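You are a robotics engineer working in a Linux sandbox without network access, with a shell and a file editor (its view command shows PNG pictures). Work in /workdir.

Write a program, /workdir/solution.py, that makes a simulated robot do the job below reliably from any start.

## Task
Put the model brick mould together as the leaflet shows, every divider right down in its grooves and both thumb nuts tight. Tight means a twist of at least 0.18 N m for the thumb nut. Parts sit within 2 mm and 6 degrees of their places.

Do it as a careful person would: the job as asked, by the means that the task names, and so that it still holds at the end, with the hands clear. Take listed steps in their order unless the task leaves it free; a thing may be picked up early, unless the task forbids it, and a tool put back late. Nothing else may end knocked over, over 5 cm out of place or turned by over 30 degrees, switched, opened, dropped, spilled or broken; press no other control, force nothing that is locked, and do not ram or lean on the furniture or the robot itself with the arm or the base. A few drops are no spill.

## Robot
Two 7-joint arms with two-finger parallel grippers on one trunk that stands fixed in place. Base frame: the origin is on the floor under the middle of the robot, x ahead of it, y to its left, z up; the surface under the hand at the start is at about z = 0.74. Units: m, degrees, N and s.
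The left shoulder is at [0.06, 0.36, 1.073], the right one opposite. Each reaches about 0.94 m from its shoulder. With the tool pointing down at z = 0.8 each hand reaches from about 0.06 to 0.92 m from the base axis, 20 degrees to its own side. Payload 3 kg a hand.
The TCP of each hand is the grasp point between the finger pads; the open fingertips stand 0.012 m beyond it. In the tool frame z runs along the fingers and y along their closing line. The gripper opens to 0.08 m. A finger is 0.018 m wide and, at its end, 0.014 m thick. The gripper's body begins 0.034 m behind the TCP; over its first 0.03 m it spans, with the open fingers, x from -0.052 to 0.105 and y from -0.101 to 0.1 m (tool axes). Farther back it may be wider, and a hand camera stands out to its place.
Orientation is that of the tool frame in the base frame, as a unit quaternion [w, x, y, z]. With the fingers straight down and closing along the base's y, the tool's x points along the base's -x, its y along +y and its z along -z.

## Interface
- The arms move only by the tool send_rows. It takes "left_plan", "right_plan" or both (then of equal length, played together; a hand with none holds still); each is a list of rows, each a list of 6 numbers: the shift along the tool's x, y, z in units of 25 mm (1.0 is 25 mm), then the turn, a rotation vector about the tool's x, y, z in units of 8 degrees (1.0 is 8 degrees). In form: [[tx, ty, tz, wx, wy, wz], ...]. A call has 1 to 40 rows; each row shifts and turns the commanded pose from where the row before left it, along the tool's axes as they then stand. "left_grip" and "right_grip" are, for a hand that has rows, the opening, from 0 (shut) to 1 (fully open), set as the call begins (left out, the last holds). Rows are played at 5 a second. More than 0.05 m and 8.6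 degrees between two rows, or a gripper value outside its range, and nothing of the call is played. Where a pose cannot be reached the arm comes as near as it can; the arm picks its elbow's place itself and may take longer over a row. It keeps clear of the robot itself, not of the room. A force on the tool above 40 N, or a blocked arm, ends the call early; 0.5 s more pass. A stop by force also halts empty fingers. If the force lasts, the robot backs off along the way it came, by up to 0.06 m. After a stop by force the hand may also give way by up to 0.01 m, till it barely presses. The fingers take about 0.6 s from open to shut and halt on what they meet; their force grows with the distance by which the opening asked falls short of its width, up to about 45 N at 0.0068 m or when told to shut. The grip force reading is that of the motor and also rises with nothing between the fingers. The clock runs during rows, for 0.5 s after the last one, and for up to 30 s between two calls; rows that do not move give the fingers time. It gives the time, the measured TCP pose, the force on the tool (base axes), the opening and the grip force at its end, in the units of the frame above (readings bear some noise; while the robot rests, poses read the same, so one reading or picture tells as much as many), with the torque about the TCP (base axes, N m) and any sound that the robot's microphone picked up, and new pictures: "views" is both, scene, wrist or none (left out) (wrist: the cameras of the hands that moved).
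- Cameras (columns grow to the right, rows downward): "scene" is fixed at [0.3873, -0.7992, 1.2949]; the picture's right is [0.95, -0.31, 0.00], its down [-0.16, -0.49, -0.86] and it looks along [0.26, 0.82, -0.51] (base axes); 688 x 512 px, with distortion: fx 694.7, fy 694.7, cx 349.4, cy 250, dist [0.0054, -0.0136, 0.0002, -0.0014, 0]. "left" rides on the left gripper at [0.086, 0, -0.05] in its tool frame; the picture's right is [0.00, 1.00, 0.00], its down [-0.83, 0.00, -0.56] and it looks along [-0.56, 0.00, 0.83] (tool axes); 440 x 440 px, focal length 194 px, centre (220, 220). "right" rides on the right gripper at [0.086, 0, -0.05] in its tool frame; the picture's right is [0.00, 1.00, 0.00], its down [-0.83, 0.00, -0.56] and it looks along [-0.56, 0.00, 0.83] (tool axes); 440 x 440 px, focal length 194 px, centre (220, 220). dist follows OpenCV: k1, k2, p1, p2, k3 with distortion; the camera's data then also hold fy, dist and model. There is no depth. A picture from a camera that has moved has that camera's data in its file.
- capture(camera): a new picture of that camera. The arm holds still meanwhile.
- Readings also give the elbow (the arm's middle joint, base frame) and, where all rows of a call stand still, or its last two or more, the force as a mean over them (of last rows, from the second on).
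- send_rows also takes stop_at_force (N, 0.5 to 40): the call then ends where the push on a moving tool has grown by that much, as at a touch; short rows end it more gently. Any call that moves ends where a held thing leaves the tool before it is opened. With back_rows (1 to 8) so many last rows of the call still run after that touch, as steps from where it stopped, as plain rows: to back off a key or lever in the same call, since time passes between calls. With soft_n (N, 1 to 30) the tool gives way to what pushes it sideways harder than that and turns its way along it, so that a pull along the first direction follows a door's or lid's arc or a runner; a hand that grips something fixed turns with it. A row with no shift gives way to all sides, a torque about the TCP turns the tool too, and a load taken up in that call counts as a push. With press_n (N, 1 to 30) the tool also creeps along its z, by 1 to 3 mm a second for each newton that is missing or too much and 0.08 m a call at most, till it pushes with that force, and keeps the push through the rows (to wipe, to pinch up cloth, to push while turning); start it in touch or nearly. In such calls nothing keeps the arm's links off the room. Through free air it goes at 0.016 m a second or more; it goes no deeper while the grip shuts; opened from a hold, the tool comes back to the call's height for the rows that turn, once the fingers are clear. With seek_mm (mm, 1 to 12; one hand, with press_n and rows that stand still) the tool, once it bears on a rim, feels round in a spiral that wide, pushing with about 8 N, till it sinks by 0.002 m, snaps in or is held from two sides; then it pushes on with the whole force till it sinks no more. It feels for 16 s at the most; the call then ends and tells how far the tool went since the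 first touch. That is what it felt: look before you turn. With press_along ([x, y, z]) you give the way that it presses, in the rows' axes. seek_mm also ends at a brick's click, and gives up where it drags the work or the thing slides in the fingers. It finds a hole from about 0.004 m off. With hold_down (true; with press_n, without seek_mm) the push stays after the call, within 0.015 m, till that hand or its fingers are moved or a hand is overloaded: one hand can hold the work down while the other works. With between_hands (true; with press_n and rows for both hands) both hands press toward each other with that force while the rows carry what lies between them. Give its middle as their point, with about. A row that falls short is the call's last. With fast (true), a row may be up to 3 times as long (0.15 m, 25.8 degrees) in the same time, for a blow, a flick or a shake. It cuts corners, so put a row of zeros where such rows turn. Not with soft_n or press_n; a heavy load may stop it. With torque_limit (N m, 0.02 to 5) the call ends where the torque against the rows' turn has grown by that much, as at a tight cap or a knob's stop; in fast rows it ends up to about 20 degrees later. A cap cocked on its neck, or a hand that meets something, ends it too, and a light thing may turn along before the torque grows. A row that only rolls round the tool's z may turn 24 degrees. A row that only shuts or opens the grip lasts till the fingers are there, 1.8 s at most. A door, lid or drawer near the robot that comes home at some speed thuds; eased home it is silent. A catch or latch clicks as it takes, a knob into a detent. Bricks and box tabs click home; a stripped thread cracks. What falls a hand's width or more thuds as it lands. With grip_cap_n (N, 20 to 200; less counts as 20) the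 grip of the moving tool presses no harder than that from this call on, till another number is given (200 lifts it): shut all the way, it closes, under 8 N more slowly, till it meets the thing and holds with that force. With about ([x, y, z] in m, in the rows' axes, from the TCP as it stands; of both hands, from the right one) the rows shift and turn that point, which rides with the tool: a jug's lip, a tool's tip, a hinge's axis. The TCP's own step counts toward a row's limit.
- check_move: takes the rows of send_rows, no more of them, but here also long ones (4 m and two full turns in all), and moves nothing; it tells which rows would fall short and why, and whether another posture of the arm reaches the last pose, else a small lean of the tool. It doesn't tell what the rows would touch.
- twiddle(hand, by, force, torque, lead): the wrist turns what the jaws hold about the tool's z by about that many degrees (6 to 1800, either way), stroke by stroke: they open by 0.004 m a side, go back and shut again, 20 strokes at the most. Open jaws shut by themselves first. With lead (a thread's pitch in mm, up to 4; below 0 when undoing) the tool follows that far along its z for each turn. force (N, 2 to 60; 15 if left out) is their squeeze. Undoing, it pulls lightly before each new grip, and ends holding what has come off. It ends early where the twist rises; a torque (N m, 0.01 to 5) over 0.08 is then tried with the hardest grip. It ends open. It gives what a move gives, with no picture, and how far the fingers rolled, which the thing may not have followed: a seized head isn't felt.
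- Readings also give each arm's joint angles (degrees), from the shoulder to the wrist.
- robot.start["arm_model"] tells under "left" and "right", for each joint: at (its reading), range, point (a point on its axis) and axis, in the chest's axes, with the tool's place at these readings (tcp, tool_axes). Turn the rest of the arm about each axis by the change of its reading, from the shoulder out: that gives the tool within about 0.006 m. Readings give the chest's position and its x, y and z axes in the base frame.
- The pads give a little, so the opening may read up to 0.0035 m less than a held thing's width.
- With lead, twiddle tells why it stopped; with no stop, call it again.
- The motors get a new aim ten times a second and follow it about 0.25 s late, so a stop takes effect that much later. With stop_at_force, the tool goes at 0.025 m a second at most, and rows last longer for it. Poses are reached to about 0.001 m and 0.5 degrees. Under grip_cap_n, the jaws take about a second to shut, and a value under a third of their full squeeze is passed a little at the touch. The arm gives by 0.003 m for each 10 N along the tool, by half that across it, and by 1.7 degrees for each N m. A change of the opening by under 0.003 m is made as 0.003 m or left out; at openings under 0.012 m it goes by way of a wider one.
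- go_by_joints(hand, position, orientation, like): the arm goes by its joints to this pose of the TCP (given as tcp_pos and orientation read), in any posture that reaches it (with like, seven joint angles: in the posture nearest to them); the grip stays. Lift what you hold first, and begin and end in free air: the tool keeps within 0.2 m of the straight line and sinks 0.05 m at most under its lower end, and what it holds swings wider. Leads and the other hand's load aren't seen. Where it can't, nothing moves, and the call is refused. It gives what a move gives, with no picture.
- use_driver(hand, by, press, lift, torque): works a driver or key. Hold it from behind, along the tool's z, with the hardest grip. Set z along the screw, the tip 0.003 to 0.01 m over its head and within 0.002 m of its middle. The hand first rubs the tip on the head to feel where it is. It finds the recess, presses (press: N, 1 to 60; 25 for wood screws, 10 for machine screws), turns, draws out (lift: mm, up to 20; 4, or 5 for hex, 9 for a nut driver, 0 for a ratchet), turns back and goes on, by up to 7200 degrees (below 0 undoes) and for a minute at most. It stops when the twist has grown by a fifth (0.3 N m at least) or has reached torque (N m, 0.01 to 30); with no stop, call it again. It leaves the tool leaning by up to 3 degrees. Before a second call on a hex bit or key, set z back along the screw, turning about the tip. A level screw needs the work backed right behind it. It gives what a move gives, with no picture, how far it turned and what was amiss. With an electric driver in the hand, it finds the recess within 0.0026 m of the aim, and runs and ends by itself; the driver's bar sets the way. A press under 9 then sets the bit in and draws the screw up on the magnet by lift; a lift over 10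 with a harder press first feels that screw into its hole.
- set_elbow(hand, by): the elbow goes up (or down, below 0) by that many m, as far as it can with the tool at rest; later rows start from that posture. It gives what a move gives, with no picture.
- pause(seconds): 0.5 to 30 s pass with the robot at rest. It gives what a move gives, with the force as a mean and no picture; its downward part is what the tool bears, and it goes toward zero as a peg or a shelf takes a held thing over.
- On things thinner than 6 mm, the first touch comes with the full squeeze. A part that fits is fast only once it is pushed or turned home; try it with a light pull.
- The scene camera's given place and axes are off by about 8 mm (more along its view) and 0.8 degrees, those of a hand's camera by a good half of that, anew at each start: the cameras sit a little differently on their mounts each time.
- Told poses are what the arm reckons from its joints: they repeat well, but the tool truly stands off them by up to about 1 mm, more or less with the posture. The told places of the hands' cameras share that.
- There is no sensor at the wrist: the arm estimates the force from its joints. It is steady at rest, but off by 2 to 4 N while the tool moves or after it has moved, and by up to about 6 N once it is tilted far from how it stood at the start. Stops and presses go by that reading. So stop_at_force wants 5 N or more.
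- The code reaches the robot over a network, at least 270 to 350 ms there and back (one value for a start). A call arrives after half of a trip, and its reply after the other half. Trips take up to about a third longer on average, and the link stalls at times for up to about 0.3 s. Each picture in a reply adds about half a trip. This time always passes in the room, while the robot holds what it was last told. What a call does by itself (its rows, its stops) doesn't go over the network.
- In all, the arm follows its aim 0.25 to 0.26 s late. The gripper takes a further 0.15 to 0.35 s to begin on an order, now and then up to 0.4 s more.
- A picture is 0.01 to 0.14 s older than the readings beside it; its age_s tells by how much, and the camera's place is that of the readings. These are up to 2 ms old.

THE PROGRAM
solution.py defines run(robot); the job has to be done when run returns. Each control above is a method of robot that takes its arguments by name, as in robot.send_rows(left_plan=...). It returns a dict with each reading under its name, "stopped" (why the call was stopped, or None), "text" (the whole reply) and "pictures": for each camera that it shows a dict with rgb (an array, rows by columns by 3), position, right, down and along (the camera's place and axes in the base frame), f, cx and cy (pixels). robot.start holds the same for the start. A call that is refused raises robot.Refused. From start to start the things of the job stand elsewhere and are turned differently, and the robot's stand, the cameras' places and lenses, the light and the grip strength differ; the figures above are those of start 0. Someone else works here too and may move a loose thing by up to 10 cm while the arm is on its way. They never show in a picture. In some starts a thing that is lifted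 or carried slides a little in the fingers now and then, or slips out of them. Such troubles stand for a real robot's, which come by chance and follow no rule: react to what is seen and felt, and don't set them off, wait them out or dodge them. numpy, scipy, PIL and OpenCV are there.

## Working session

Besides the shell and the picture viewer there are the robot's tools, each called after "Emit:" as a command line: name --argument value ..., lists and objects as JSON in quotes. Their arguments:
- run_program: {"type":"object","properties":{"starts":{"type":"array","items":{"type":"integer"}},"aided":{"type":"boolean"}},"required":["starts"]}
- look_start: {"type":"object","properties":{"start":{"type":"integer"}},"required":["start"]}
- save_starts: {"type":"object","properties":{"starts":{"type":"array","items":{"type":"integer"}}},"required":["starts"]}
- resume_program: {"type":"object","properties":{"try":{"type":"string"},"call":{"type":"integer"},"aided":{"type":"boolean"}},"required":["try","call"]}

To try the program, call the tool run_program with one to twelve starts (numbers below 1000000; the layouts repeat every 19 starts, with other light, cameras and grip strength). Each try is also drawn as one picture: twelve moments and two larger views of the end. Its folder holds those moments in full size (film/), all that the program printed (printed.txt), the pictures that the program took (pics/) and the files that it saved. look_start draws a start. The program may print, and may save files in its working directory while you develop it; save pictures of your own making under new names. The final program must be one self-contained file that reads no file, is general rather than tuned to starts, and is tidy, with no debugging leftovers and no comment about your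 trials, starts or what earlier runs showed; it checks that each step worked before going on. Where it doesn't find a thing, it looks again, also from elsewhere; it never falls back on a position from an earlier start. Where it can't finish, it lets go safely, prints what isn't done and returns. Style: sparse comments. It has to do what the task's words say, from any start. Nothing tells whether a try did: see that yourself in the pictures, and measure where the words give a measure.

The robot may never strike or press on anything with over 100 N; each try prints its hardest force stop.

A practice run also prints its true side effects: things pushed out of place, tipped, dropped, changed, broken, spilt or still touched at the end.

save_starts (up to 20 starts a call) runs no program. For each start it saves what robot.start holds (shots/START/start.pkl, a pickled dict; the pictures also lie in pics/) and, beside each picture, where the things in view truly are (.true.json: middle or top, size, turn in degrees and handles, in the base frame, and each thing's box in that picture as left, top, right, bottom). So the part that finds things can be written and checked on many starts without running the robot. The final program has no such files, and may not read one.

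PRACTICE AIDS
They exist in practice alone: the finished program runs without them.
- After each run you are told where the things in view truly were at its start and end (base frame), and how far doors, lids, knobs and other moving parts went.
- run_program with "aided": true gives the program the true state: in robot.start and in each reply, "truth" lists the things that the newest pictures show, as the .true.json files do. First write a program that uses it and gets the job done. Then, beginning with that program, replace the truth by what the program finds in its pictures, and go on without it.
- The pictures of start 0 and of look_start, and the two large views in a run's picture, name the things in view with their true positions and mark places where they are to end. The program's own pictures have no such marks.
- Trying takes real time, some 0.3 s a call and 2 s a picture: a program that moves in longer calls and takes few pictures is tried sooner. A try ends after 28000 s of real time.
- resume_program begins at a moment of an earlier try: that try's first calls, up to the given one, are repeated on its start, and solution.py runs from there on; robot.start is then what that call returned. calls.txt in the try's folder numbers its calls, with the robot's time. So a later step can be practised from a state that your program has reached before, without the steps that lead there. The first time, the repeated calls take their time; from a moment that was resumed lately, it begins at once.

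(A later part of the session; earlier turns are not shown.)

```bash
cd /workdir; cat src/c_view.py src/d_find.py
```

```text
# ---------------------------------------------------------------- pictures

MOUNT = shift(86, 0, -50) @ turn('y', -34.2) @ turn('z', 90)


def ramp(x, a, b):
    return np.clip((x - a) / (b - a), 0, 1)


def hand_boxes(gap):
    g = gap / 2
    return np.array([[[-60, -105, -120], [36, 105, -33]]] + [
        np.sort(np.array([[-x, s * (g + y0), z0], [x, s * (g + y1), z1]]), 0) for s in (-1, 1)
        for x, y0, y1, z0, z1 in ((9.6, 0, 16, -9, 12), (11, 4, 24, -20, -6), (12, 6, 28, -40, -17))])


class View:
    """One picture of a hand camera. `tool` is the hand's pose as told, `hand` as corrected by `drift`."""

    def __init__(self, arm, picture, gap):
        self.arm, self.gap, self.rgb = arm, gap, picture['rgb']
        axes = np.array([picture[k] for k in ('right', 'down', 'along')]).T
        told = frame(Rotation.from_matrix(axes).as_matrix(), np.array(picture['position']) * 1000)
        self.told = told @ inv(MOUNT)
        self.f, self.centre = picture['f'], np.array([picture['cx'], picture['cy']]) - 0.5
        self.smooth = cv2.GaussianBlur(self.rgb.astype(np.float32), (0, 0), 0.6)
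        self.size = np.array(self.rgb.shape[1::-1])
        self.drift, self.load = np.eye(4), []

    @property
    def tool(self):
        return shift(z=-self.arm.bias) @ self.told

    @property
    def hand(self):
        return self.tool @ self.drift

    @property
    def camera(self):
        return self.hand @ self.arm.mount

    def tints(self):
        """For each material, how much each pixel looks like it. The table's colour is the reference."""
        light = np.log(cv2.GaussianBlur(self.rgb.astype(np.float32), (0, 0), 1.0) + 4) - self.arm.table_colour
        red, blue = light[..., 0] - light[..., 1], light[..., 2] - light[..., 1]
        bright = light[..., 1] - np.median(light[:270, :, 1])
        warm = ramp(red - blue, 0.2, 0.4)
        t = {'gold': ramp(-blue - red / 4 + bright / 4, 0.4, 0.62), 'blue': ramp(blue, 0.2, 0.36)}
        t['black'] = ramp(3 * (red + blue) - bright, 1.0, 1.5) * ramp(blue - red, 0.35, 0.2)
        t['grey'] = ramp(red + blue / 4, 0.04, 0.09) * (1 - warm) * (1 - t['blue']) * ramp(bright, -1.3, -0.8)
        t['grey'] = cv2.morphologyEx(t['grey'], cv2.MORPH_OPEN, np.ones((3, 3)))
        t['wood'], t['mould'] = np.maximum(warm, t['blue']), np.max(list(t.values()), 0)
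        return {k: v.astype(np.float32) for k, v in t.items()}

    def covered(self, things):
        """The pixels on which these placed boxes fall."""
        mask = np.zeros(self.size[::-1], np.uint8)
        for boxes, pose in things:
            for b in boxes:
                uv = np.clip(self.project(apply(pose, corners(b))), -5000, 5000)
                cv2.fillConvexPoly(mask, cv2.convexHull(uv.round().astype(np.int32)), 1)
        return cv2.dilate(mask, np.ones((5, 5), np.uint8)) > 0

    def blind(self):
        mask = self.covered([(hand_boxes(self.gap)[1:], self.hand)])
        mask[int(self.project(apply(self.hand, [36, 0, -33]))[1]):] = True
        mask[0] = mask[:, 0] = mask[:, -1] = True
        return mask

    def project(self, X):
        q = apply(inv(self.camera), X)
        return q[..., :2] / np.maximum(q[..., 2:], 1.0) * self.f + self.centre

    def rays(self, uv):
        uv = np.asarray(uv, float)
        return np.concatenate([(uv - self.centre) / self.f, np.ones(uv.shape[:-1] + (1,))], -1) @ self.camera[:3, :3].T

    def ground(self, uv, z):
        eye, d = self.camera[:3, 3], self.rays(uv)
        return eye + d * (z - eye[2]) / np.minimum(d[..., 2:], -1e-3)

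    def behind(self, X, boxes, pose):
        """Which of the points lie behind these placed boxes."""
        eye, points = apply(inv(pose), self.camera[:3, 3]), apply(inv(pose), X)
        found = hidden(eye, points, np.array([[boxes.min((0, 1)), boxes.max((0, 1))]]))
        found[found] = hidden(eye, points[found], boxes)
        return found

    def sees(self, X, own, others):
        """Which points are in the picture and unhidden. Other things may touch them without hiding them."""
        eye, uv = self.camera[:3, 3], self.project(X)
        ok = ((uv > 4) & (uv < self.size - 5)).all(1) & (apply(inv(self.camera), X)[:, 2] > 15)
        nearer = X + 2.5 * (eye - X) / norm(eye - X, axis=1, keepdims=True)
        others = [*others, *((s, self.hand @ T) for s, T in self.load)]
        for boxes, pose, P in [(hand_boxes(self.gap), self.hand, X), (*own, X)] + [(s.boxes, T, nearer) for s, T in others]:
            ok[ok] = ~self.behind(P[ok], boxes, pose)
        return ok

    def shows(self, uv, things):
        """Which of the pixels fall on one of the things."""
        far = self.camera[:3, 3] + 800 * self.rays(uv)
        return np.any([self.behind(far, shape.boxes, pose) for shape, pose in things], 0)

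    def outline(self, shape, pose, others=()):
        """Visible edge points: place, pixel, outward normal, whether on the outline, and weight."""
        eye = self.camera[:3, 3]
        points, along, out, rim = shape.edges(apply(inv(pose), eye))
        ok = self.sees(apply(pose, points + 0.25 * out), (shape.boxes, pose), others)
        points, along, out, rim = points[ok], along[ok], out[ok], rim[ok]
        uv = self.project(apply(pose, points))
        t = self.project(apply(pose, points + 0.1 * along)) - uv
        length = norm(t, axis=1) * 10 * shape.pitch
        n = np.c_[-t[:, 1], t[:, 0]] / (norm(t, axis=1, keepdims=True) + 1e-9)
        n *= np.where(((self.project(apply(pose, points + 0.1 * out)) - uv) * n).sum(1) < 0, -1, 1)[:, None]
        ok = length > 0.4
        return apply(pose, points[ok]), uv[ok], n[ok], rim[ok], np.minimum(length[ok], 3.0) / 3.0

    def profiles(self, image, uv, n, offsets):
        t = np.c_[-n[:, 1], n[:, 0]]
        total = 0
        for s in (-1.0, 0.0, 1.0):
            at = (uv + s * t)[:, None] + offsets[None, :, None] * n[:, None]
            total = total + cv2.remap(image, at.astype(np.float32), None, cv2.INTER_CUBIC, borderMode=cv2.BORDER_REPLICATE)
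        return total.reshape(len(uv), len(offsets), -1) / 3

    def slopes(self, uv, n, reach):
        """Contrast along each normal in half-pixel steps, and where it peaks."""
        offsets = np.arange(-reach - 1, reach + 1.01, 0.5)
        p = self.profiles(self.smooth, uv, n, offsets)
        slope = norm(p[:, 2:] - p[:, :-2], axis=2)
        mid = slope[:, 1:-1]
        return offsets[2:-2], slope, mid * ((mid >= slope[:, :-2]) & (mid > slope[:, 2:]))

    def snap_to_edges(self, uv, n, reach):
        """Offset along n to the most likely edge, and that edge's contrast."""
        offsets, slope, peaks = self.slopes(uv, n, reach)
        k = (np.minimum(peaks, 20 + peaks / 4) * np.exp(-(offsets / reach) ** 2)).argmax(1)
        rows = np.arange(len(uv))
        a, b, c = (slope[rows, k + i] for i in range(3))
        return offsets[k] + np.clip(0.25 * (a - c) / np.minimum(a - 2 * b + c, -1e-6), -0.25, 0.25), peaks[rows, k]

    def merits(self, uv, n, rim, tint, reach):
        """How well each offset along n suits as an edge, and on the outline as the border of the tint."""
        offsets, _, peaks = self.slopes(uv, n, reach)
        bell = np.exp(-(offsets[:, None] - offsets) ** 2 / 1.3).astype(np.float32)
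        edge = (ramp(peaks, 4, 18)[:, :, None] * bell).max(1)
        t = self.profiles(self.tints[tint], uv, n, np.arange(-reach - 3, reach + 3.01, 0.5))[..., 0]
        border = (t[:, :-12] + t[:, 3:-9] - t[:, 9:-3] - t[:, 12:]) / 2
        return edge - 0.4 + rim[:, None] * (border - 0.25)

    def pull(self, X, n):
        """Pixels along n for each mm that X moves."""
        q = apply(inv(self.camera), X)
        g = np.c_[n, -(n * q[:, :2]).sum(1) / q[:, 2]] * self.f / q[:, 2:]
        return g @ self.camera[:3, :3].T


def jacobian(g, X, pose):
    """Change of the pixel offsets when the points X ride on a small twist of `pose`."""
    g = g @ pose[:3, :3]
    return np.c_[g, np.cross(apply(inv(pose), X), g) * np.pi / 180]


def trust(offset, contrast, reach):
    return ramp(contrast, 4, 16) / (1 + (offset / (0.3 * reach)) ** 2) ** 2 * (2 / reach) ** 2


def pad_edges(view):
    """Edges of the black finger pads: place in the base frame, pixel, outward normal."""
    g, rows = view.gap / 2, []
    for s in (-1, 1):
        rows += [(9.3, s * (g + 9.4), z, 0, s, 0) for z in np.arange(-2, 9.5, 1.5)]
        rows += [(9.3, s * (g + y), 11.0, 0, 0, 1) for y in range(2, 8)]
        rows += [(-8.8, s * (g + y), -3.7, 0, 0, -1) for y in range(2, 7)]
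    points, out = np.hsplit(np.array(rows), 2)
    pixel = lambda X: view.project(apply(view.hand, X))
    uv = pixel(points)
    t = pixel(points + 0.1 * np.cross(out, [1, 0, 0])) - uv
    n = np.c_[-t[:, 1], t[:, 0]] / norm(t, axis=1, keepdims=True)
    return apply(view.hand, points), uv, n * np.sign(((pixel(points + 0.1 * out) - uv) * n).sum(1))[:, None]


def lookup(image, uv):
    flat = uv.reshape(-1, uv.shape[-2], 2).astype(np.float32)
    return cv2.remap(image, flat, None, cv2.INTER_LINEAR, borderMode=cv2.BORDER_REPLICATE).reshape(uv.shape[:-1])


def rough_mount(view):
    """Moves the camera on its mount until the finger pads fall where the picture shows them."""
    light = np.log(view.smooth.mean(2) + 20)
    for span, step, side in ((14, 1.0, 2.0), (1.5, 0.25, 1.2)):
        moves = np.array(list(itertools.product(np.arange(-span, span + 0.01, step), repeat=3)))
        X, _, n = pad_edges(view)
        uv = view.project(X[None] - (moves @ view.hand[:3, :3].T)[:, None])
        score = np.clip(lookup(light, uv + side * n) - lookup(light, uv - side * n), -0.5, 1.2).mean(1)
        view.arm.mount = shift(*moves[score.argmax()]) @ view.arm.mount


def calibrate(views, plate):
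    """Fits camera mount and plate pose together to the plate's and the pads' edges."""
    arm, start = views[0].arm, plate
    sigma = np.r_[50, 50, 2, 0.03, 0.03, 20, [6] * 3, [0.6] * 3, ([0.3] * 3 + [0.02] * 3) * len(views)]
    for reach in (8, 8, 6, 6, 4, 4, 3, 3, 2, 2, 2, 2):
        state = np.concatenate([untwist(inv(start) @ plate), untwist(inv(MOUNT) @ arm.mount)]
                               + [untwist(v.drift) for v in views])
        H, b = np.diag(sigma ** -2.0), -state / sigma ** 2
        for i, view in enumerate(views):
            X, uv, n, _, share = view.outline(PLATE, plate)
            offset, contrast = view.snap_to_edges(uv, n, reach)
            g, weight = view.pull(X, n), share * trust(offset, contrast, reach)
            J = np.zeros((len(X), len(b)))
            J[:, :6], J[:, 6:12] = jacobian(g, X, plate), -jacobian(g, X, view.camera)
            J[:, 12 + 6 * i:18 + 6 * i] = -jacobian(g, X, view.hand)
            H, b = H + J.T @ (J * weight[:, None]), b + J.T @ (weight * offset)
            X, uv, n = pad_edges(view)
            offset, contrast = view.snap_to_edges(uv, n, 3)
            weight = np.clip((contrast - 8) / 12, 0, 1) / (1 + offset ** 2) ** 2
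            J = -jacobian(view.pull(X, n), X, view.camera)
            H[6:12, 6:12] += J.T @ (J * weight[:, None])
            b[6:12] += J.T @ (weight * offset)
        d = np.linalg.solve(H, b)
        plate, arm.mount = plate @ twist(d[:6]), arm.mount @ twist(d[6:12])
        for i, view in enumerate(views):
            view.drift = view.drift @ twist(d[12 + 6 * i:18 + 6 * i])
    return plate


def anneal(score, samples, spread, rng, rounds=6):
    """Random search: the best samples breed with ever less spread. Gives the best one and its score."""
    for k in range(rounds):
        value = score(samples, k)
        best = samples[np.argsort(-value)[:24]]
        samples = np.repeat(best, 20, 0)
        samples[1:] += rng.normal(size=samples[1:].shape) * spread * 0.62 ** k
    return best[0], value.max()


Fit = collections.namedtuple('Fit', 'pose evidence quality')


SWELL = 0.4


def align(views, pieces, pose, others, pivot, sigma, sweeps=(12, 5)):
    """Fits the pose of a rigid group of shapes to the pictures.

    `sigma` is the doubt about that pose, as a twist of the frame `pivot`. Each sweep searches so many
    pixels wide; least squares on the nearest edges then gives the last tenths. Outlines may look
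    evenly swollen or shrunk, which must not be taken for a change of distance.
    """
    sigma, local, state = np.array(sigma, float), inv(pivot) @ pose, np.zeros(6)
    rng = np.random.default_rng(1)

    def gather(reach, sweep):
        here = pivot @ twist(state)
        group = [(shape, here @ local @ T) for shape, T in pieces]
        rows = [(np.zeros((1, 7)), np.zeros((1, 4 * reach + 1 if sweep else 2)), [1e-6])]
        for view, (k, (shape, T)) in itertools.product(views, enumerate(group)):
            X, uv, n, rim, share = view.outline(shape, T, [*group[:k], *group[k + 1:], *others])
            if not len(X):
                continue
            J = np.c_[jacobian(view.pull(X, n), X, here), rim]
            if sweep:
                rim[rim] = ~view.shows((uv + 2 * n)[rim], [(s, S) for s, S in (*group, *others) if s.tint == shape.tint])
                rows.append((J, view.merits(uv, n, rim, shape.tint, reach), share))
            else:
                rows.append((J, np.array(view.snap_to_edges(uv, n, reach)).T, share))
        return [np.concatenate(c) for c in zip(*rows)]

    for reach in sweeps:
        J, merit, share = gather(reach, True)
        some = rng.choice(len(J), 500, p=share / share.sum())
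        J, merit = J[some, :6].astype(np.float32), merit[some]
        blurred = [cv2.blur(merit, (w, 1)) for w in (reach | 1, reach // 2 | 1, 3)] + [merit] * 3

        def score(d, level):
            at = np.clip(d.astype(np.float32) @ J.T * 2 + 2 * reach + 0.5, 0, 4 * reach).astype(int)
            return blurred[level][np.arange(500), at].mean(1) - 0.012 * (((state + d) / sigma) ** 2).sum(1)

        spread = np.minimum(sigma, reach / (np.abs(J).mean(0) + 1e-6) / 3)
        first = np.r_[np.zeros((1, 6)), rng.normal(size=(1500, 6)) * spread * 1.2]
        state = untwist(twist(state) @ twist(anneal(score, first, spread / 2, rng)[0]))
    prior, swell = np.r_[sigma, SWELL] ** -2, 0.0
    for reach in (2.5, 2, 2):
        J, found, share = gather(reach, False)
        weight = share * trust(found[:, 0] - swell * J[:, 6], found[:, 1], reach)
        *step, swell = np.linalg.solve(np.diag(prior) + J.T @ (J * weight[:, None]),
                                       J.T @ (weight * found[:, 0]) - prior * np.r_[state, 0])
        state = untwist(twist(state) @ twist(step))
    _, merit, share = gather(2, True)
    return Fit(pivot @ twist(state) @ local, share @ merit[:, 4], share @ merit[:, 4] / (share.sum() + 5))


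# ---------------------------------------------------------------- finding things

def lattice(lo, hi, step):
    return np.stack(np.meshgrid(*[np.arange(a, b + 1e-6, step) for a, b in zip(lo, hi)], indexing='ij'), -1)


def plan_view(views, tint, z):
    """The tint laid flat on the height z in cells of 4 mm, from -1 to 1, and 0 where it wasn't seen."""
    X = lattice((380, -720, z), (1100, 720, z), 4)[:, :, 0]
    total, count = np.zeros((2, *X.shape[:2]), np.float32)
    for view in views:
        uv = view.project(X)
        seen = lookup(view.blind.astype(np.float32), uv) == 0
        total, count = total + seen * (2 * lookup(view.tints[tint], uv) - 1), count + seen
    return X, total / np.maximum(count, 1)


def match_flat(X, picture, template, yaws, allowed):
    """The best place for a template, given as a function of its own x and y."""
    cells, best = lattice((-220, -220, 0), (220, 220, 0), 4)[:, :, 0], (-1, None)
    for yaw in yaws:
        kernel = template(*np.moveaxis(apply(turn('z', -yaw), cells), -1, 0)[:2]).astype(np.float32)
        kernel /= 2 * np.where(kernel > 0, (kernel > 0).sum(), (kernel < 0).sum())
        score = cv2.filter2D(picture, -1, kernel, borderType=cv2.BORDER_CONSTANT) * allowed
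        k = np.unravel_index(score.argmax(), score.shape)
        if score[k] > best[0]:
            best = score[k], upright(*X[k][:2], TABLE, yaw)
    return best


def find_slab(views, shape, tint, near, radius):
    """Score and rough pose of a flat rectangular thing."""
    X, picture = plan_view(views, tint, TABLE + shape.boxes[0, 1, 2] * 0.75)

    def template(x, y):
        out = np.maximum(abs(x) - shape.bounds[1, 0], abs(y) - shape.bounds[1, 1])
        return 1.0 * ((out < 0) & (out > -45)) - ((out > 0) & (out < 20))

    return match_flat(X, picture, template, range(-180, 0, 2), norm(X[..., :2] - near[:2], axis=2) < radius)


def find_leaflet(views, plate):
    """Pose of the leaflet's leaning face, from the line where it stands on the table."""
    X, picture = plan_view(views, 'grey', TABLE)

    def template(x, y):
        return ((abs(y) < 200) & (x > -22) & (x < 34)) * np.sign(x + 0.01) - ((abs(abs(y) - 225) < 15) & (abs(x - 10) < 10))

    score, foot = match_flat(X, picture, template, range(-20, 21, 2), X[..., 0] > plate[0, 3] + 90)
    return score, foot @ shift(-4) @ turn('y', 34)


def occupancy(views, pixels, tint, known):
    """How far the pictures agree that the points seen at these pixels are filled with the tint."""
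    total = count = 0
    for view, uv in zip(views, pixels):
        t = view.tints[tint]
        t = np.where(view.covered([(s.boxes, T) for s, T in known if isinstance(s, Part)]), np.maximum(t, 0.4), t)
        t = np.where(view.covered([(s.boxes, T) for s, T in known if s.tint == tint]), 0.35, t)
        seen = lookup(view.blind.astype(np.float32), uv) == 0
        total, count = total + seen * lookup(np.log(t + 0.1), uv), count + seen
    return np.exp((total - 0.7 * np.maximum(3 - count, 0)) / np.maximum(count, 3)) - 0.1


def nearest_rest(shape, pose):
    """The same pose laid level on the nearest face, and the angle to it."""
    angle, k = min((slant(pose @ inv(T)), k) for k, T in enumerate(shape.rests))
    R = turn('z', heading(pose @ inv(shape.rests[k]))) @ shape.rests[k]
    return shift(*apply(pose, shape.middle)) @ R @ shift(*-shape.middle), angle


def apart(shape, A, B):
    """The greatest way that a point of the part goes from one pose to the other."""
    X = [[0, 0, 0], [0, 0, 27]] if shape is NUT else shape.corners
    return norm(apply(A, X) - apply(B, X), axis=1).max()


def lowest(shape, pose):
    return apply(pose, shape.points)[:, 2].min()


def floor_under(shape, pose, others):
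    """Height of the level surface that the part would come to rest on."""
    X, level = apply(pose, shape.points[::3]), TABLE
    for other, T in others:
        if slant(T) < 3 and other is not DESK:
            P = apply(inv(T), X)[:, None, :2]
            under = ((P > other.boxes[:, 0, :2]) & (P < other.boxes[:, 1, :2])).all(2).sum(0) > 3
            tops = other.boxes[under, 1, 2] + T[2, 3]
            level = max([level, *tops[tops < max(X[:, 2].min() + 5, TABLE + 19 * (other in (BOARD, PLATE)))]])
    return level


def lies_level(shape, pose, others):
    tilt = nearest_rest(shape, pose)[1]
    return (in_holder(shape, pose) or tilt < 1.5) and abs(lowest(shape, pose) - floor_under(shape, pose, others)) < 3.5


def in_holder(shape, pose):
    return shape in HOLDERS and slant(pose) < 10 and abs(pose[2, 3] - TABLE - 10) < 5


def refine(views, shape, pose, others, doubt, level):
    """Fits a part at rest: level on a face, or leaning anyhow."""
    if level:
        pose = nearest_rest(shape, pose)[0]
        pose = shift(z=floor_under(shape, pose, others) - lowest(shape, pose)) @ pose
        pose = shift(z=2 * in_holder(shape, pose)) @ pose
        lean = 1.0 if in_holder(shape, pose) else 0.1
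        pivot = shift(*apply(pose, shape.middle))
        sigma = [doubt, doubt, 0.7, lean, lean / 4, np.degrees(doubt / max(shape.lever))]
        pivot = pivot @ turn('z', heading(pose))
    else:
        pivot, sigma = pose @ shift(*shape.middle), np.r_[[doubt] * 3, np.degrees(doubt / shape.lever)]
    if in_holder(shape, pose):
        others = [*others, (HOLDERS[shape], pose)]
    fit = align(views, [(shape, np.eye(4))], pose, others, pivot, sigma)
    if shape is NUT and 10 < slant(fit.pose) < 170:
        return fit._replace(pose=fit.pose @ turn('z', np.degrees(np.arctan2(fit.pose[2, 1], fit.pose[2, 0]))))
    return fit


def guesses(shape, X, filled, seeds, near=None):
    """For each face that it may lie on, the pose in which the shape best fills the occupied cells."""
    rng, top, found = np.random.default_rng(2), np.array(filled.shape) - 1, []
    step, spread = X[1, 0, 0, 0] - X[0, 0, 0, 0], np.r_[4, 4, 3, np.minimum(np.degrees(5 / shape.lever), 10)]
    spread[:2] += shape.lever.max() / 15
    for rest in shape.rests:
        def rotations(q):
            return Rotation.from_euler('z', q[:, 6:], degrees=True).as_matrix() @ rest[:3, :3] @ Rotation.from_rotvec(
                q[:, 3:6], degrees=True).as_matrix()

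        def score(q, _):
            R = rotations(q)
            P = np.einsum('nij,mj->nmi', R, np.r_[shape.core, shape.shell]) + q[:, None, :3]
            at = np.rint((P - X[0, 0, 0]) / step).astype(int)
            value = filled[tuple(np.moveaxis(np.clip(at, 0, top), -1, 0))] * (at[..., 2] >= 0)
            tilt = np.degrees(np.arccos(np.clip(R[:, 2] @ rest[2, :3], -1, 1)))
            away = 0 if near is None else norm(q[:, :3] - near, axis=1) > 25
            return value[:, :len(shape.core)].mean(1) - 0.7 * value[:, len(shape.core):].mean(1) - 0.002 * tilt - away

        first = np.c_[seeds[rng.integers(len(seeds), size=1500)], np.zeros((1500, 3)), rng.uniform(0, 360, 1500)]
        q, value = anneal(score, first, np.r_[spread, 0], rng, 7)
        found.append((value, frame(rotations(q[None])[0], q[:3]) @ shift(*-shape.middle)))
    return sorted(found, key=lambda f: -f[0])


def best_reading(views, shape, poses, others, doubt):
    """The best supported of these poses; a part more likely stands upright or lies level than leans."""
    fits = []
    for pose in poses:
        fit = refine(views, shape, pose, others, doubt, True)
        fits.append((fit.evidence * (1.1 if slant(fit.pose) < 10 else 1), fit))
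        if nearest_rest(shape, pose)[1] > 3 or fit.quality < 0.6:
            fit = refine(views, shape, pose, others, doubt, False)
            fits.append((fit.evidence * 0.85, fit))
    return max(fits, key=lambda f: f[0])[1]


def flips(shape, pose):
    """The poses that fill nearly the same box but are told apart by the part's details."""
    size, turns = shape.bounds[1] - shape.bounds[0], [np.eye(4)]
    for R in Rotation.create_group('O').as_matrix():
        T = shape.about_middle(frame(R))
        if abs(abs(R) @ size - size).max() < 7 and not any(
                np.allclose(T, S @ twin, atol=1e-6) for S in turns for twin in shape.twins):
            turns.append(T)
    return [pose @ T for T in turns]


def plausible(shape, pose, others):
    """Whether a part could rest so: neither in mid-air nor inside something."""
    core = apply(pose, shape.core + shape.middle)
    inside = max((depth(apply(inv(T), core), s.boxes) < 0.5).mean() for s, T in others if s not in HOLDERS.values())
    printed = shape.tint == 'grey' and clearance([(shape, pose)], [(s, T) for s, T in others if s is LEAFLET]) < 10
    return inside < 0.3 and not printed and clearance([(shape, pose)], others) < 4


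def find_parts(views, shapes, centre, radius, known, count):
    """Up to so many parts of these shapes of one tint about the centre, apart from the known things."""
    X = lattice((*(centre[:2] - radius), TABLE + 1), (*(centre[:2] + radius), TABLE + 78), 2.5)
    pixels, found = [view.project(X).astype(np.float32) for view in views], []
    open_ = np.all([apply(inv(T), X)[..., 0] < -3 for s, T in known if s is LEAFLET] + [X[..., 2] > 0], 0)
    for _ in range(count + 2):
        filled = occupancy(views, pixels, shapes[0].tint, known) * open_
        seeds = X[filled > 0.6]
        if len(found) == count or len(seeds) < 10:
            break
        options = {shape: guesses(shape, X, filled, seeds) for shape in shapes}
        shape = max(shapes, key=lambda s: options[s][0][0])
        top, spot = options[shape][0][0], apply(options[shape][0][1], shape.middle)
        if top < 0.38:
            break
        readings = []
        for shape in shapes:
            if len(shapes) > 1:
                options[shape] = guesses(shape, X, filled, seeds[np.argsort(norm(seeds - spot, axis=1))[:300]], spot)
            poses = [pose for k, (value, pose) in enumerate(options[shape])
                     if value > 0.6 * top and (k < 3 or slant(pose) < 30)]
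            if poses:
                fit = best_reading(views, shape, poses, known, 3)
                readings.append((best_reading(views, shape, flips(shape, fit.pose), known, 2), shape))
        some = filled > 0.2
        open_[some] &= norm(X[some] - spot, axis=1) > 15
        if readings:
            fit, shape = max(readings, key=lambda r: r[0].evidence)
            note('found', shape.name, apply(fit.pose, shape.middle), '%.0f hull %.2f q %.2f' % (slant(fit.pose), top, fit.quality))  # dbg
            open_[some] &= depth(apply(inv(fit.pose), X[some]), shape.bounds[None]) > 4
            if fit.quality > 0.33 and plausible(shape, fit.pose, known):
                found.append(Thing(shape, fit.pose))
                known = [*known, found[-1]]
    return found
```

```bash
cd /workdir; cat src/e_arm.py src/f_plan.py
```

```text
# ---------------------------------------------------------------- arms

ROW = np.array([25, 25, 25, 8, 8, 8.0])


class Setback(Exception):
    """A step didn't work; the job looks again and goes on."""


class Arm:
    """Rows count from the pose last commanded, so the arm keeps that pose as `aim`.

    `load` is the part in the fingers, with its pose in the hand's frame.
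    """

    def __init__(self, robot, name):
        self.robot, self.name = robot, name
        self.side = 1 if name == 'left' else -1
        self.shoulder = np.array([60.0, 360 * self.side, 1073])
        self.home = shift(430, 480 * self.side, 1000) @ DOWN
        self.mount, self.bias, self.table_colour = MOUNT, 0.0, None
        self.load = self.grasp = None
        self.read(robot.start)
        self.aim = self.pose

    def read(self, reply):
        w, *xyz = reply[self.name + '_orientation']
        place = np.array(reply[self.name + '_tcp_pos']) * 1000 - [0, 0, self.bias]
        self.pose = frame(Rotation.from_quat([*xyz, w]).as_matrix(), place)
        self.gap = reply[self.name + '_finger_gap'] * 1000
        self.reply = reply
        return reply

    def holds(self, width):
        return max(width - 3.6, 1.5) < self.gap < width + 2

    def middle_yaw(self, T):
        d = T[:3, 3] - 207 * T[:3, 2] - self.shoulder
        return np.degrees(np.arctan2(d[1], d[0])) - 45 * self.side

    def posture(self, T):
        """Place, yaw within the wrist's range, and lean about the yawed x and y."""
        up = T @ DOWN
        axis = np.cross([0, 0, 1], up[:3, 2])
        lean = axis / max(norm(axis), 1e-9) * slant(up)
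        middle = self.middle_yaw(T)
        yaw = middle + wrap(heading(twist(np.r_[0, 0, 0, -lean]) @ up) - middle)
        return np.r_[T[:3, 3], yaw, apply(turn('z', -yaw), lean)[:2]]

    def slack(self, T):
        """How many mm of reach are left at this pose; negative beyond the wrist's range, too."""
        d = T[:3, 3] - 207 * T[:3, 2] - self.shoulder
        a = d @ T[:3, 2]
        wrist = 155 - abs(self.posture(T)[3] - self.middle_yaw(T))
        return min(719.4 - np.hypot(a, norm(d - a * T[:3, 2]) - 88), 2 * wrist, 260 + self.side * T[1, 3])

    def route(self, start, *goals, step=40):
        poses = [start]
        for goal in goals:
            a, b = self.posture(poses[-1]), self.posture(goal)
            n = int(max(1, np.ceil(norm((b - a)[:3]) / step), np.ceil((abs(b - a)[3] + norm((b - a)[4:])) / 8)))
            poses += [upright(*q[:4]) @ twist(np.r_[0, 0, 0, q[4:], 0]) @ DOWN for q in np.linspace(a, b, n + 1)[1:]]
        return poses[1:]

    def rows(self, poses):
        return {self.name + '_plan': [(untwist(inv(a) @ b) / ROW).tolist() for a, b in zip([self.aim] + poses, poses)]}

    def can_follow(self, *goals):
        poses = self.route(self.aim, *goals, step=400)
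        poses = poses[::-1][::-(-len(poses) // 40)][::-1]
        reply = self.robot.check_move(**self.rows(poses))
        note('check', self.name, reply['text'][:150].replace('\n', '|'))  # dbg
        return not any('fall short' in key for key in reply)

    def play(self, poses, grip=None, **options):
        """Sends the hand through these poses. True if nothing stopped it."""
        if grip is not None:
            options[self.name + '_grip'] = float(np.clip(grip / 80, 0, 1))
        for i in range(0, len(poses), 40):
            part = poses[i:i + 40]
            reply = self.read(self.robot.send_rows(**self.rows(part), **options))
            self.aim = part[-1]
            if reply['stopped'] or 'press_n' in options or norm((self.pose - self.aim)[:3, 3]) > 8:
                note('  stop', self.name, reply['time'], (self.pose - self.aim)[:3, 3], reply[self.name + '_ft_force'], self.gap, str(reply['stopped'])[:90])  # dbg
                self.aim = self.pose
            if self.load and not self.holds(self.grasp.width):
                raise Setback(f'the {self.load.shape.name} slipped out of the fingers')
            if reply['stopped']:
                return False
        return True

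    def go(self, *goals, step=40, **options):
        poses = self.route(self.aim, *goals, step=step)
        return self.play(poses + poses[-1:], **options)

    def move(self, *goals, **options):
        if not self.go(*goals, **options):
            raise Setback(f'the {self.name} hand met something')

    def feel(self, goal, step=1.5, force=7):
        """Goes slowly and ends at a touch. Gives the way that was left."""
        self.go(goal, step=step, stop_at_force=force)
        return norm((self.pose - goal)[:3, 3])

    def grip(self, opening):
        self.play([self.aim] * 3, grip=opening)

    def let_go(self, opening):
        self.load = None
        self.grip(opening)

    def look(self, free=True):
        view = View(self, self.robot.capture(camera=self.name)['pictures'][self.name], self.gap)
        view.tag, view.truth = self.robot.count, self.robot.truth  # dbg
        if free:
            self.aim = view.tool
        return view


def viewpoint(target, yaw, distance, pitch=0.0):
    """The hand pose whose camera looks at the target from that distance."""
    camera = upright(*target, yaw) @ DOWN @ turn('y', pitch) @ frame(MOUNT[:3, :3])
    return camera @ shift(z=-distance) @ inv(MOUNT)


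# ---------------------------------------------------------------- choosing grasps

# `hold` is the hand's pose in the part's frame once shut; `reach` the one it comes in, maybe rolled.
Grasp = collections.namedtuple('Grasp', 'cost hold reach width opening thin fitting')
Contact = collections.namedtuple('Contact', 'cost frame width deepest fitting')


@functools.cache
def contacts(shape):
    """All ways of pinching a part, as hand frames with their origin at the contact."""
    found, axes = {}, np.eye(3)
    for k, (axis, width, deepest, points) in enumerate(shape.pinches):
        y, z = axes[axis], axes[1] if axis == 2 else -axes[2]
        for twin, point, angle, side in itertools.product(shape.twins, points, range(-180, 180, 15), (0, 180)):
            T = twin @ frame(np.c_[np.cross(y, z), y, z], point) @ turn('y', angle) @ turn('z', side)
            fitting = k == 0 and abs(angle) <= (0 if shape is NUT else 30)
            slope = 0 if shape is NUT and axis == 2 else abs((angle + 45) % 90 - 45)
            cost, key = 0.5 * slope + 0.15 * abs(point[0]) + 3 * (not fitting), tuple(T.round(3).flat)
            if fitting or key not in found:
                found[key] = Contact(cost, T, width, deepest, fitting)
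    return list(found.values())


def strain(arm, hand):
    """How awkward a pose is for an arm; infinite out of reach."""
    slack = arm.slack(hand)
    if slack < 3:
        return np.inf
    return 0.8 * max(0, 20 - slack) + 0.1 * slant(hand @ DOWN) + 0.02 * abs(arm.posture(hand)[3] - arm.middle_yaw(hand))


def widest(hand, width, others, margins):
    """The widest of these openings that leaves the fingers room, and that room."""
    best = (-np.inf, 0)
    for margin in margins:
        opening = min(width + 2 * margin, 80)
        room = clearance(hand_at(hand, opening), others, 2.5)
        if room > best[0] + 0.3:
            best = room, opening
        if room >= 2.5:
            break
    return best[::-1]


def make_grasp(contact, roll, part, others, seated=None):
    """The deepest grasp at this contact for which there is room, at the seat too if one is given."""
    shape, width = part.shape, contact.width
    back = -contact.frame[:3, 2]
    above = min((shape.bounds[int(b > 0), k] - contact.frame[k, 3]) / b for k, b in enumerate(back) if abs(b) > 0.01)
    for deep in [contact.deepest] + [d for d in (4.6, 3.2, 2.2, 1.3, 0.3, -0.7) if d < contact.deepest]:
        bite = deep + above - width / 2 * np.sin(np.radians(abs(roll)))
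        reach, hold = (contact.frame @ turn('x', r) @ shift(z=deep - 12) for r in (roll, 0))
        if bite < 2.3:
            break
        if min(clearance(hand_at(part.pose @ reach, width + 4), others, 1),
               clearance(hand_at(hold, width + 4), [(shape, np.eye(4))], 1)) < 0.45:
            continue
        if seated and clearance(hand_at(seated[0] @ hold, width + 3.5), seated[1], 1) < 0.8:
            continue
        opening, room = widest(part.pose @ reach, width, others, (8, 5, 3, 2))
        leaflet = clearance(hand_at(part.pose @ reach, opening)[:1], others)
        cost = 25 / bite + 2 * (2.5 - room) + 12 / (opening - width) + 2 * (10 - leaflet)
        return Grasp(cost, hold, reach, width, opening, bite < 5, contact.fitting)


def approaches(arms, part, fitting):
    """Cost, arm, contact and roll of each way in which a hand reaches the part from above."""
    found = []
    for contact in contacts(part.shape):
        if contact.fitting < fitting or (part.pose @ contact.frame)[2, 2] > -0.6:
            continue
        for arm, roll in itertools.product(arms, (0,) if in_holder(*part) else (0, -6, 6, -11, 11, -15, 15)):
            cost = contact.cost + abs(roll) + strain(arm, part.pose @ contact.frame @ turn('x', roll) @ shift(z=-6))
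            if cost < np.inf:
                found.append((cost, arm, contact, roll))
    return sorted(found, key=lambda f: f[0])


def seatings(arm, shape, hold, plate, seats):
    """Cost, seat and the part's pose on the plate for each seat that the arm reaches with this hold."""
    options = [(strain(arm, plate @ seat @ twin @ hold), seat, seat @ twin)
               for seat in seats for twin in shape.twins if (twin @ hold)[2, 2] < -0.8]
    return sorted((o for o in options if o[0] < np.inf), key=lambda o: o[0])


def best_pick(arms, part, others, plate=None, seats=None, extra=None):
    """The best (arm, grasp): one that can fit the part if seats are given. `extra` adds to a grasp's cost."""
    best, least = None, np.inf
    for cost, arm, contact, roll in approaches(arms, part, seats is not None):
        if cost + 3 > least:
            break
        seated = None
        if seats is not None:
            options = seatings(arm, part.shape, contact.frame @ shift(z=-6), plate, seats)
            if not options or cost + options[0][0] + 3 > least:
                continue
            cost, seated = cost + options[0][0], (plate @ options[0][2], others)
        grasp = make_grasp(contact, roll, part, others, seated)
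        if grasp and cost + grasp.cost < least:
            cost += grasp.cost + (extra(arm, grasp) if extra else 0)
            if cost < least:
                best, least = (arm, grasp), cost
    return best


def best_take(taker, shape, given, plate, seats, mould):
    """Cost and grasp with which a second hand takes a part over so as to fit it, or to stand it up."""
    best, giver = (np.inf, None), hand_at(given.hold, given.width + 12)
    for contact in sorted((c for c in contacts(shape) if c.fitting), key=lambda c: c.cost):
        hold = contact.frame @ shift(z=contact.deepest - 12 - 9 * np.sin(np.radians(min(slant(contact.frame @ DOWN), 180 - slant(contact.frame @ DOWN)))))
        if contact.cost > best[0] or hold[:3, 2] @ given.hold[:3, 2] > 0.3:
            continue
        options = [o for o in seatings(taker, shape, hold, plate, seats)[:1]
                   if clearance(hand_at(plate @ o[2] @ hold, contact.width + 3.5), mould, 1) > 0.8]
        cost = contact.cost + (options[0][0] if options else np.inf if shape in HOLDERS else 25)
        if cost < best[0]:
            opening = min(contact.width + 14, 80)
            hands = [hand_at(hold @ shift(z=-back), opening) for back in (0, 20, 45)]
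            palms = min(clearance(hands[0][:1], giver, 25), clearance(hands[0], giver[:1], 25))
            cost += 0.6 * (25 - palms)
            if palms > 7 and cost < best[0] and all(clearance(h, giver, 3) > 2 for h in hands):
                best = cost, Grasp(cost, hold, hold, contact.width, opening, False, True)
    return best


def meetings(giver, taker, given, taken, place):
    """Poses of the part in the air at which both hands can hold it, the easiest first."""
    z1, z2 = given[:3, 2], taken[:3, 2]
    across = (z1 - z2) / norm(z1 - z2)
    down = z1 + z2 if norm(z1 + z2) > 0.2 else np.cross(across, given[:3, 0])
    down = down / norm(down)
    base = frame(np.c_[[giver.side, 0, 0], [0, -giver.side, 0], [0, 0, -1]] @ np.c_[np.cross(across, down), across, down].T)
    base = base @ shift(*-(given[:3, 3] + taken[:3, 3]) / 2)
    options = []
    for yaw, tip, swing in itertools.product((0, -25, 25, -50, 50), (0, -15, 15), range(-180, 180, 20)):
        pose = shift(*place) @ turn('z', yaw) @ turn('x', tip) @ turn('y', swing) @ base
        hands = ((giver, pose @ given), (taker, pose @ taken))
        if all(slant(T @ DOWN) < 96 and arm.slack(T) > 25 for arm, T in hands):
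            options.append((sum(strain(arm, T) + 0.3 * max(0, 90 - arm.slack(T)) for arm, T in hands)
                            + 0.1 * (abs(yaw) + abs(tip)), pose))
    return [pose for _, pose in sorted(options, key=lambda o: o[0])]
```

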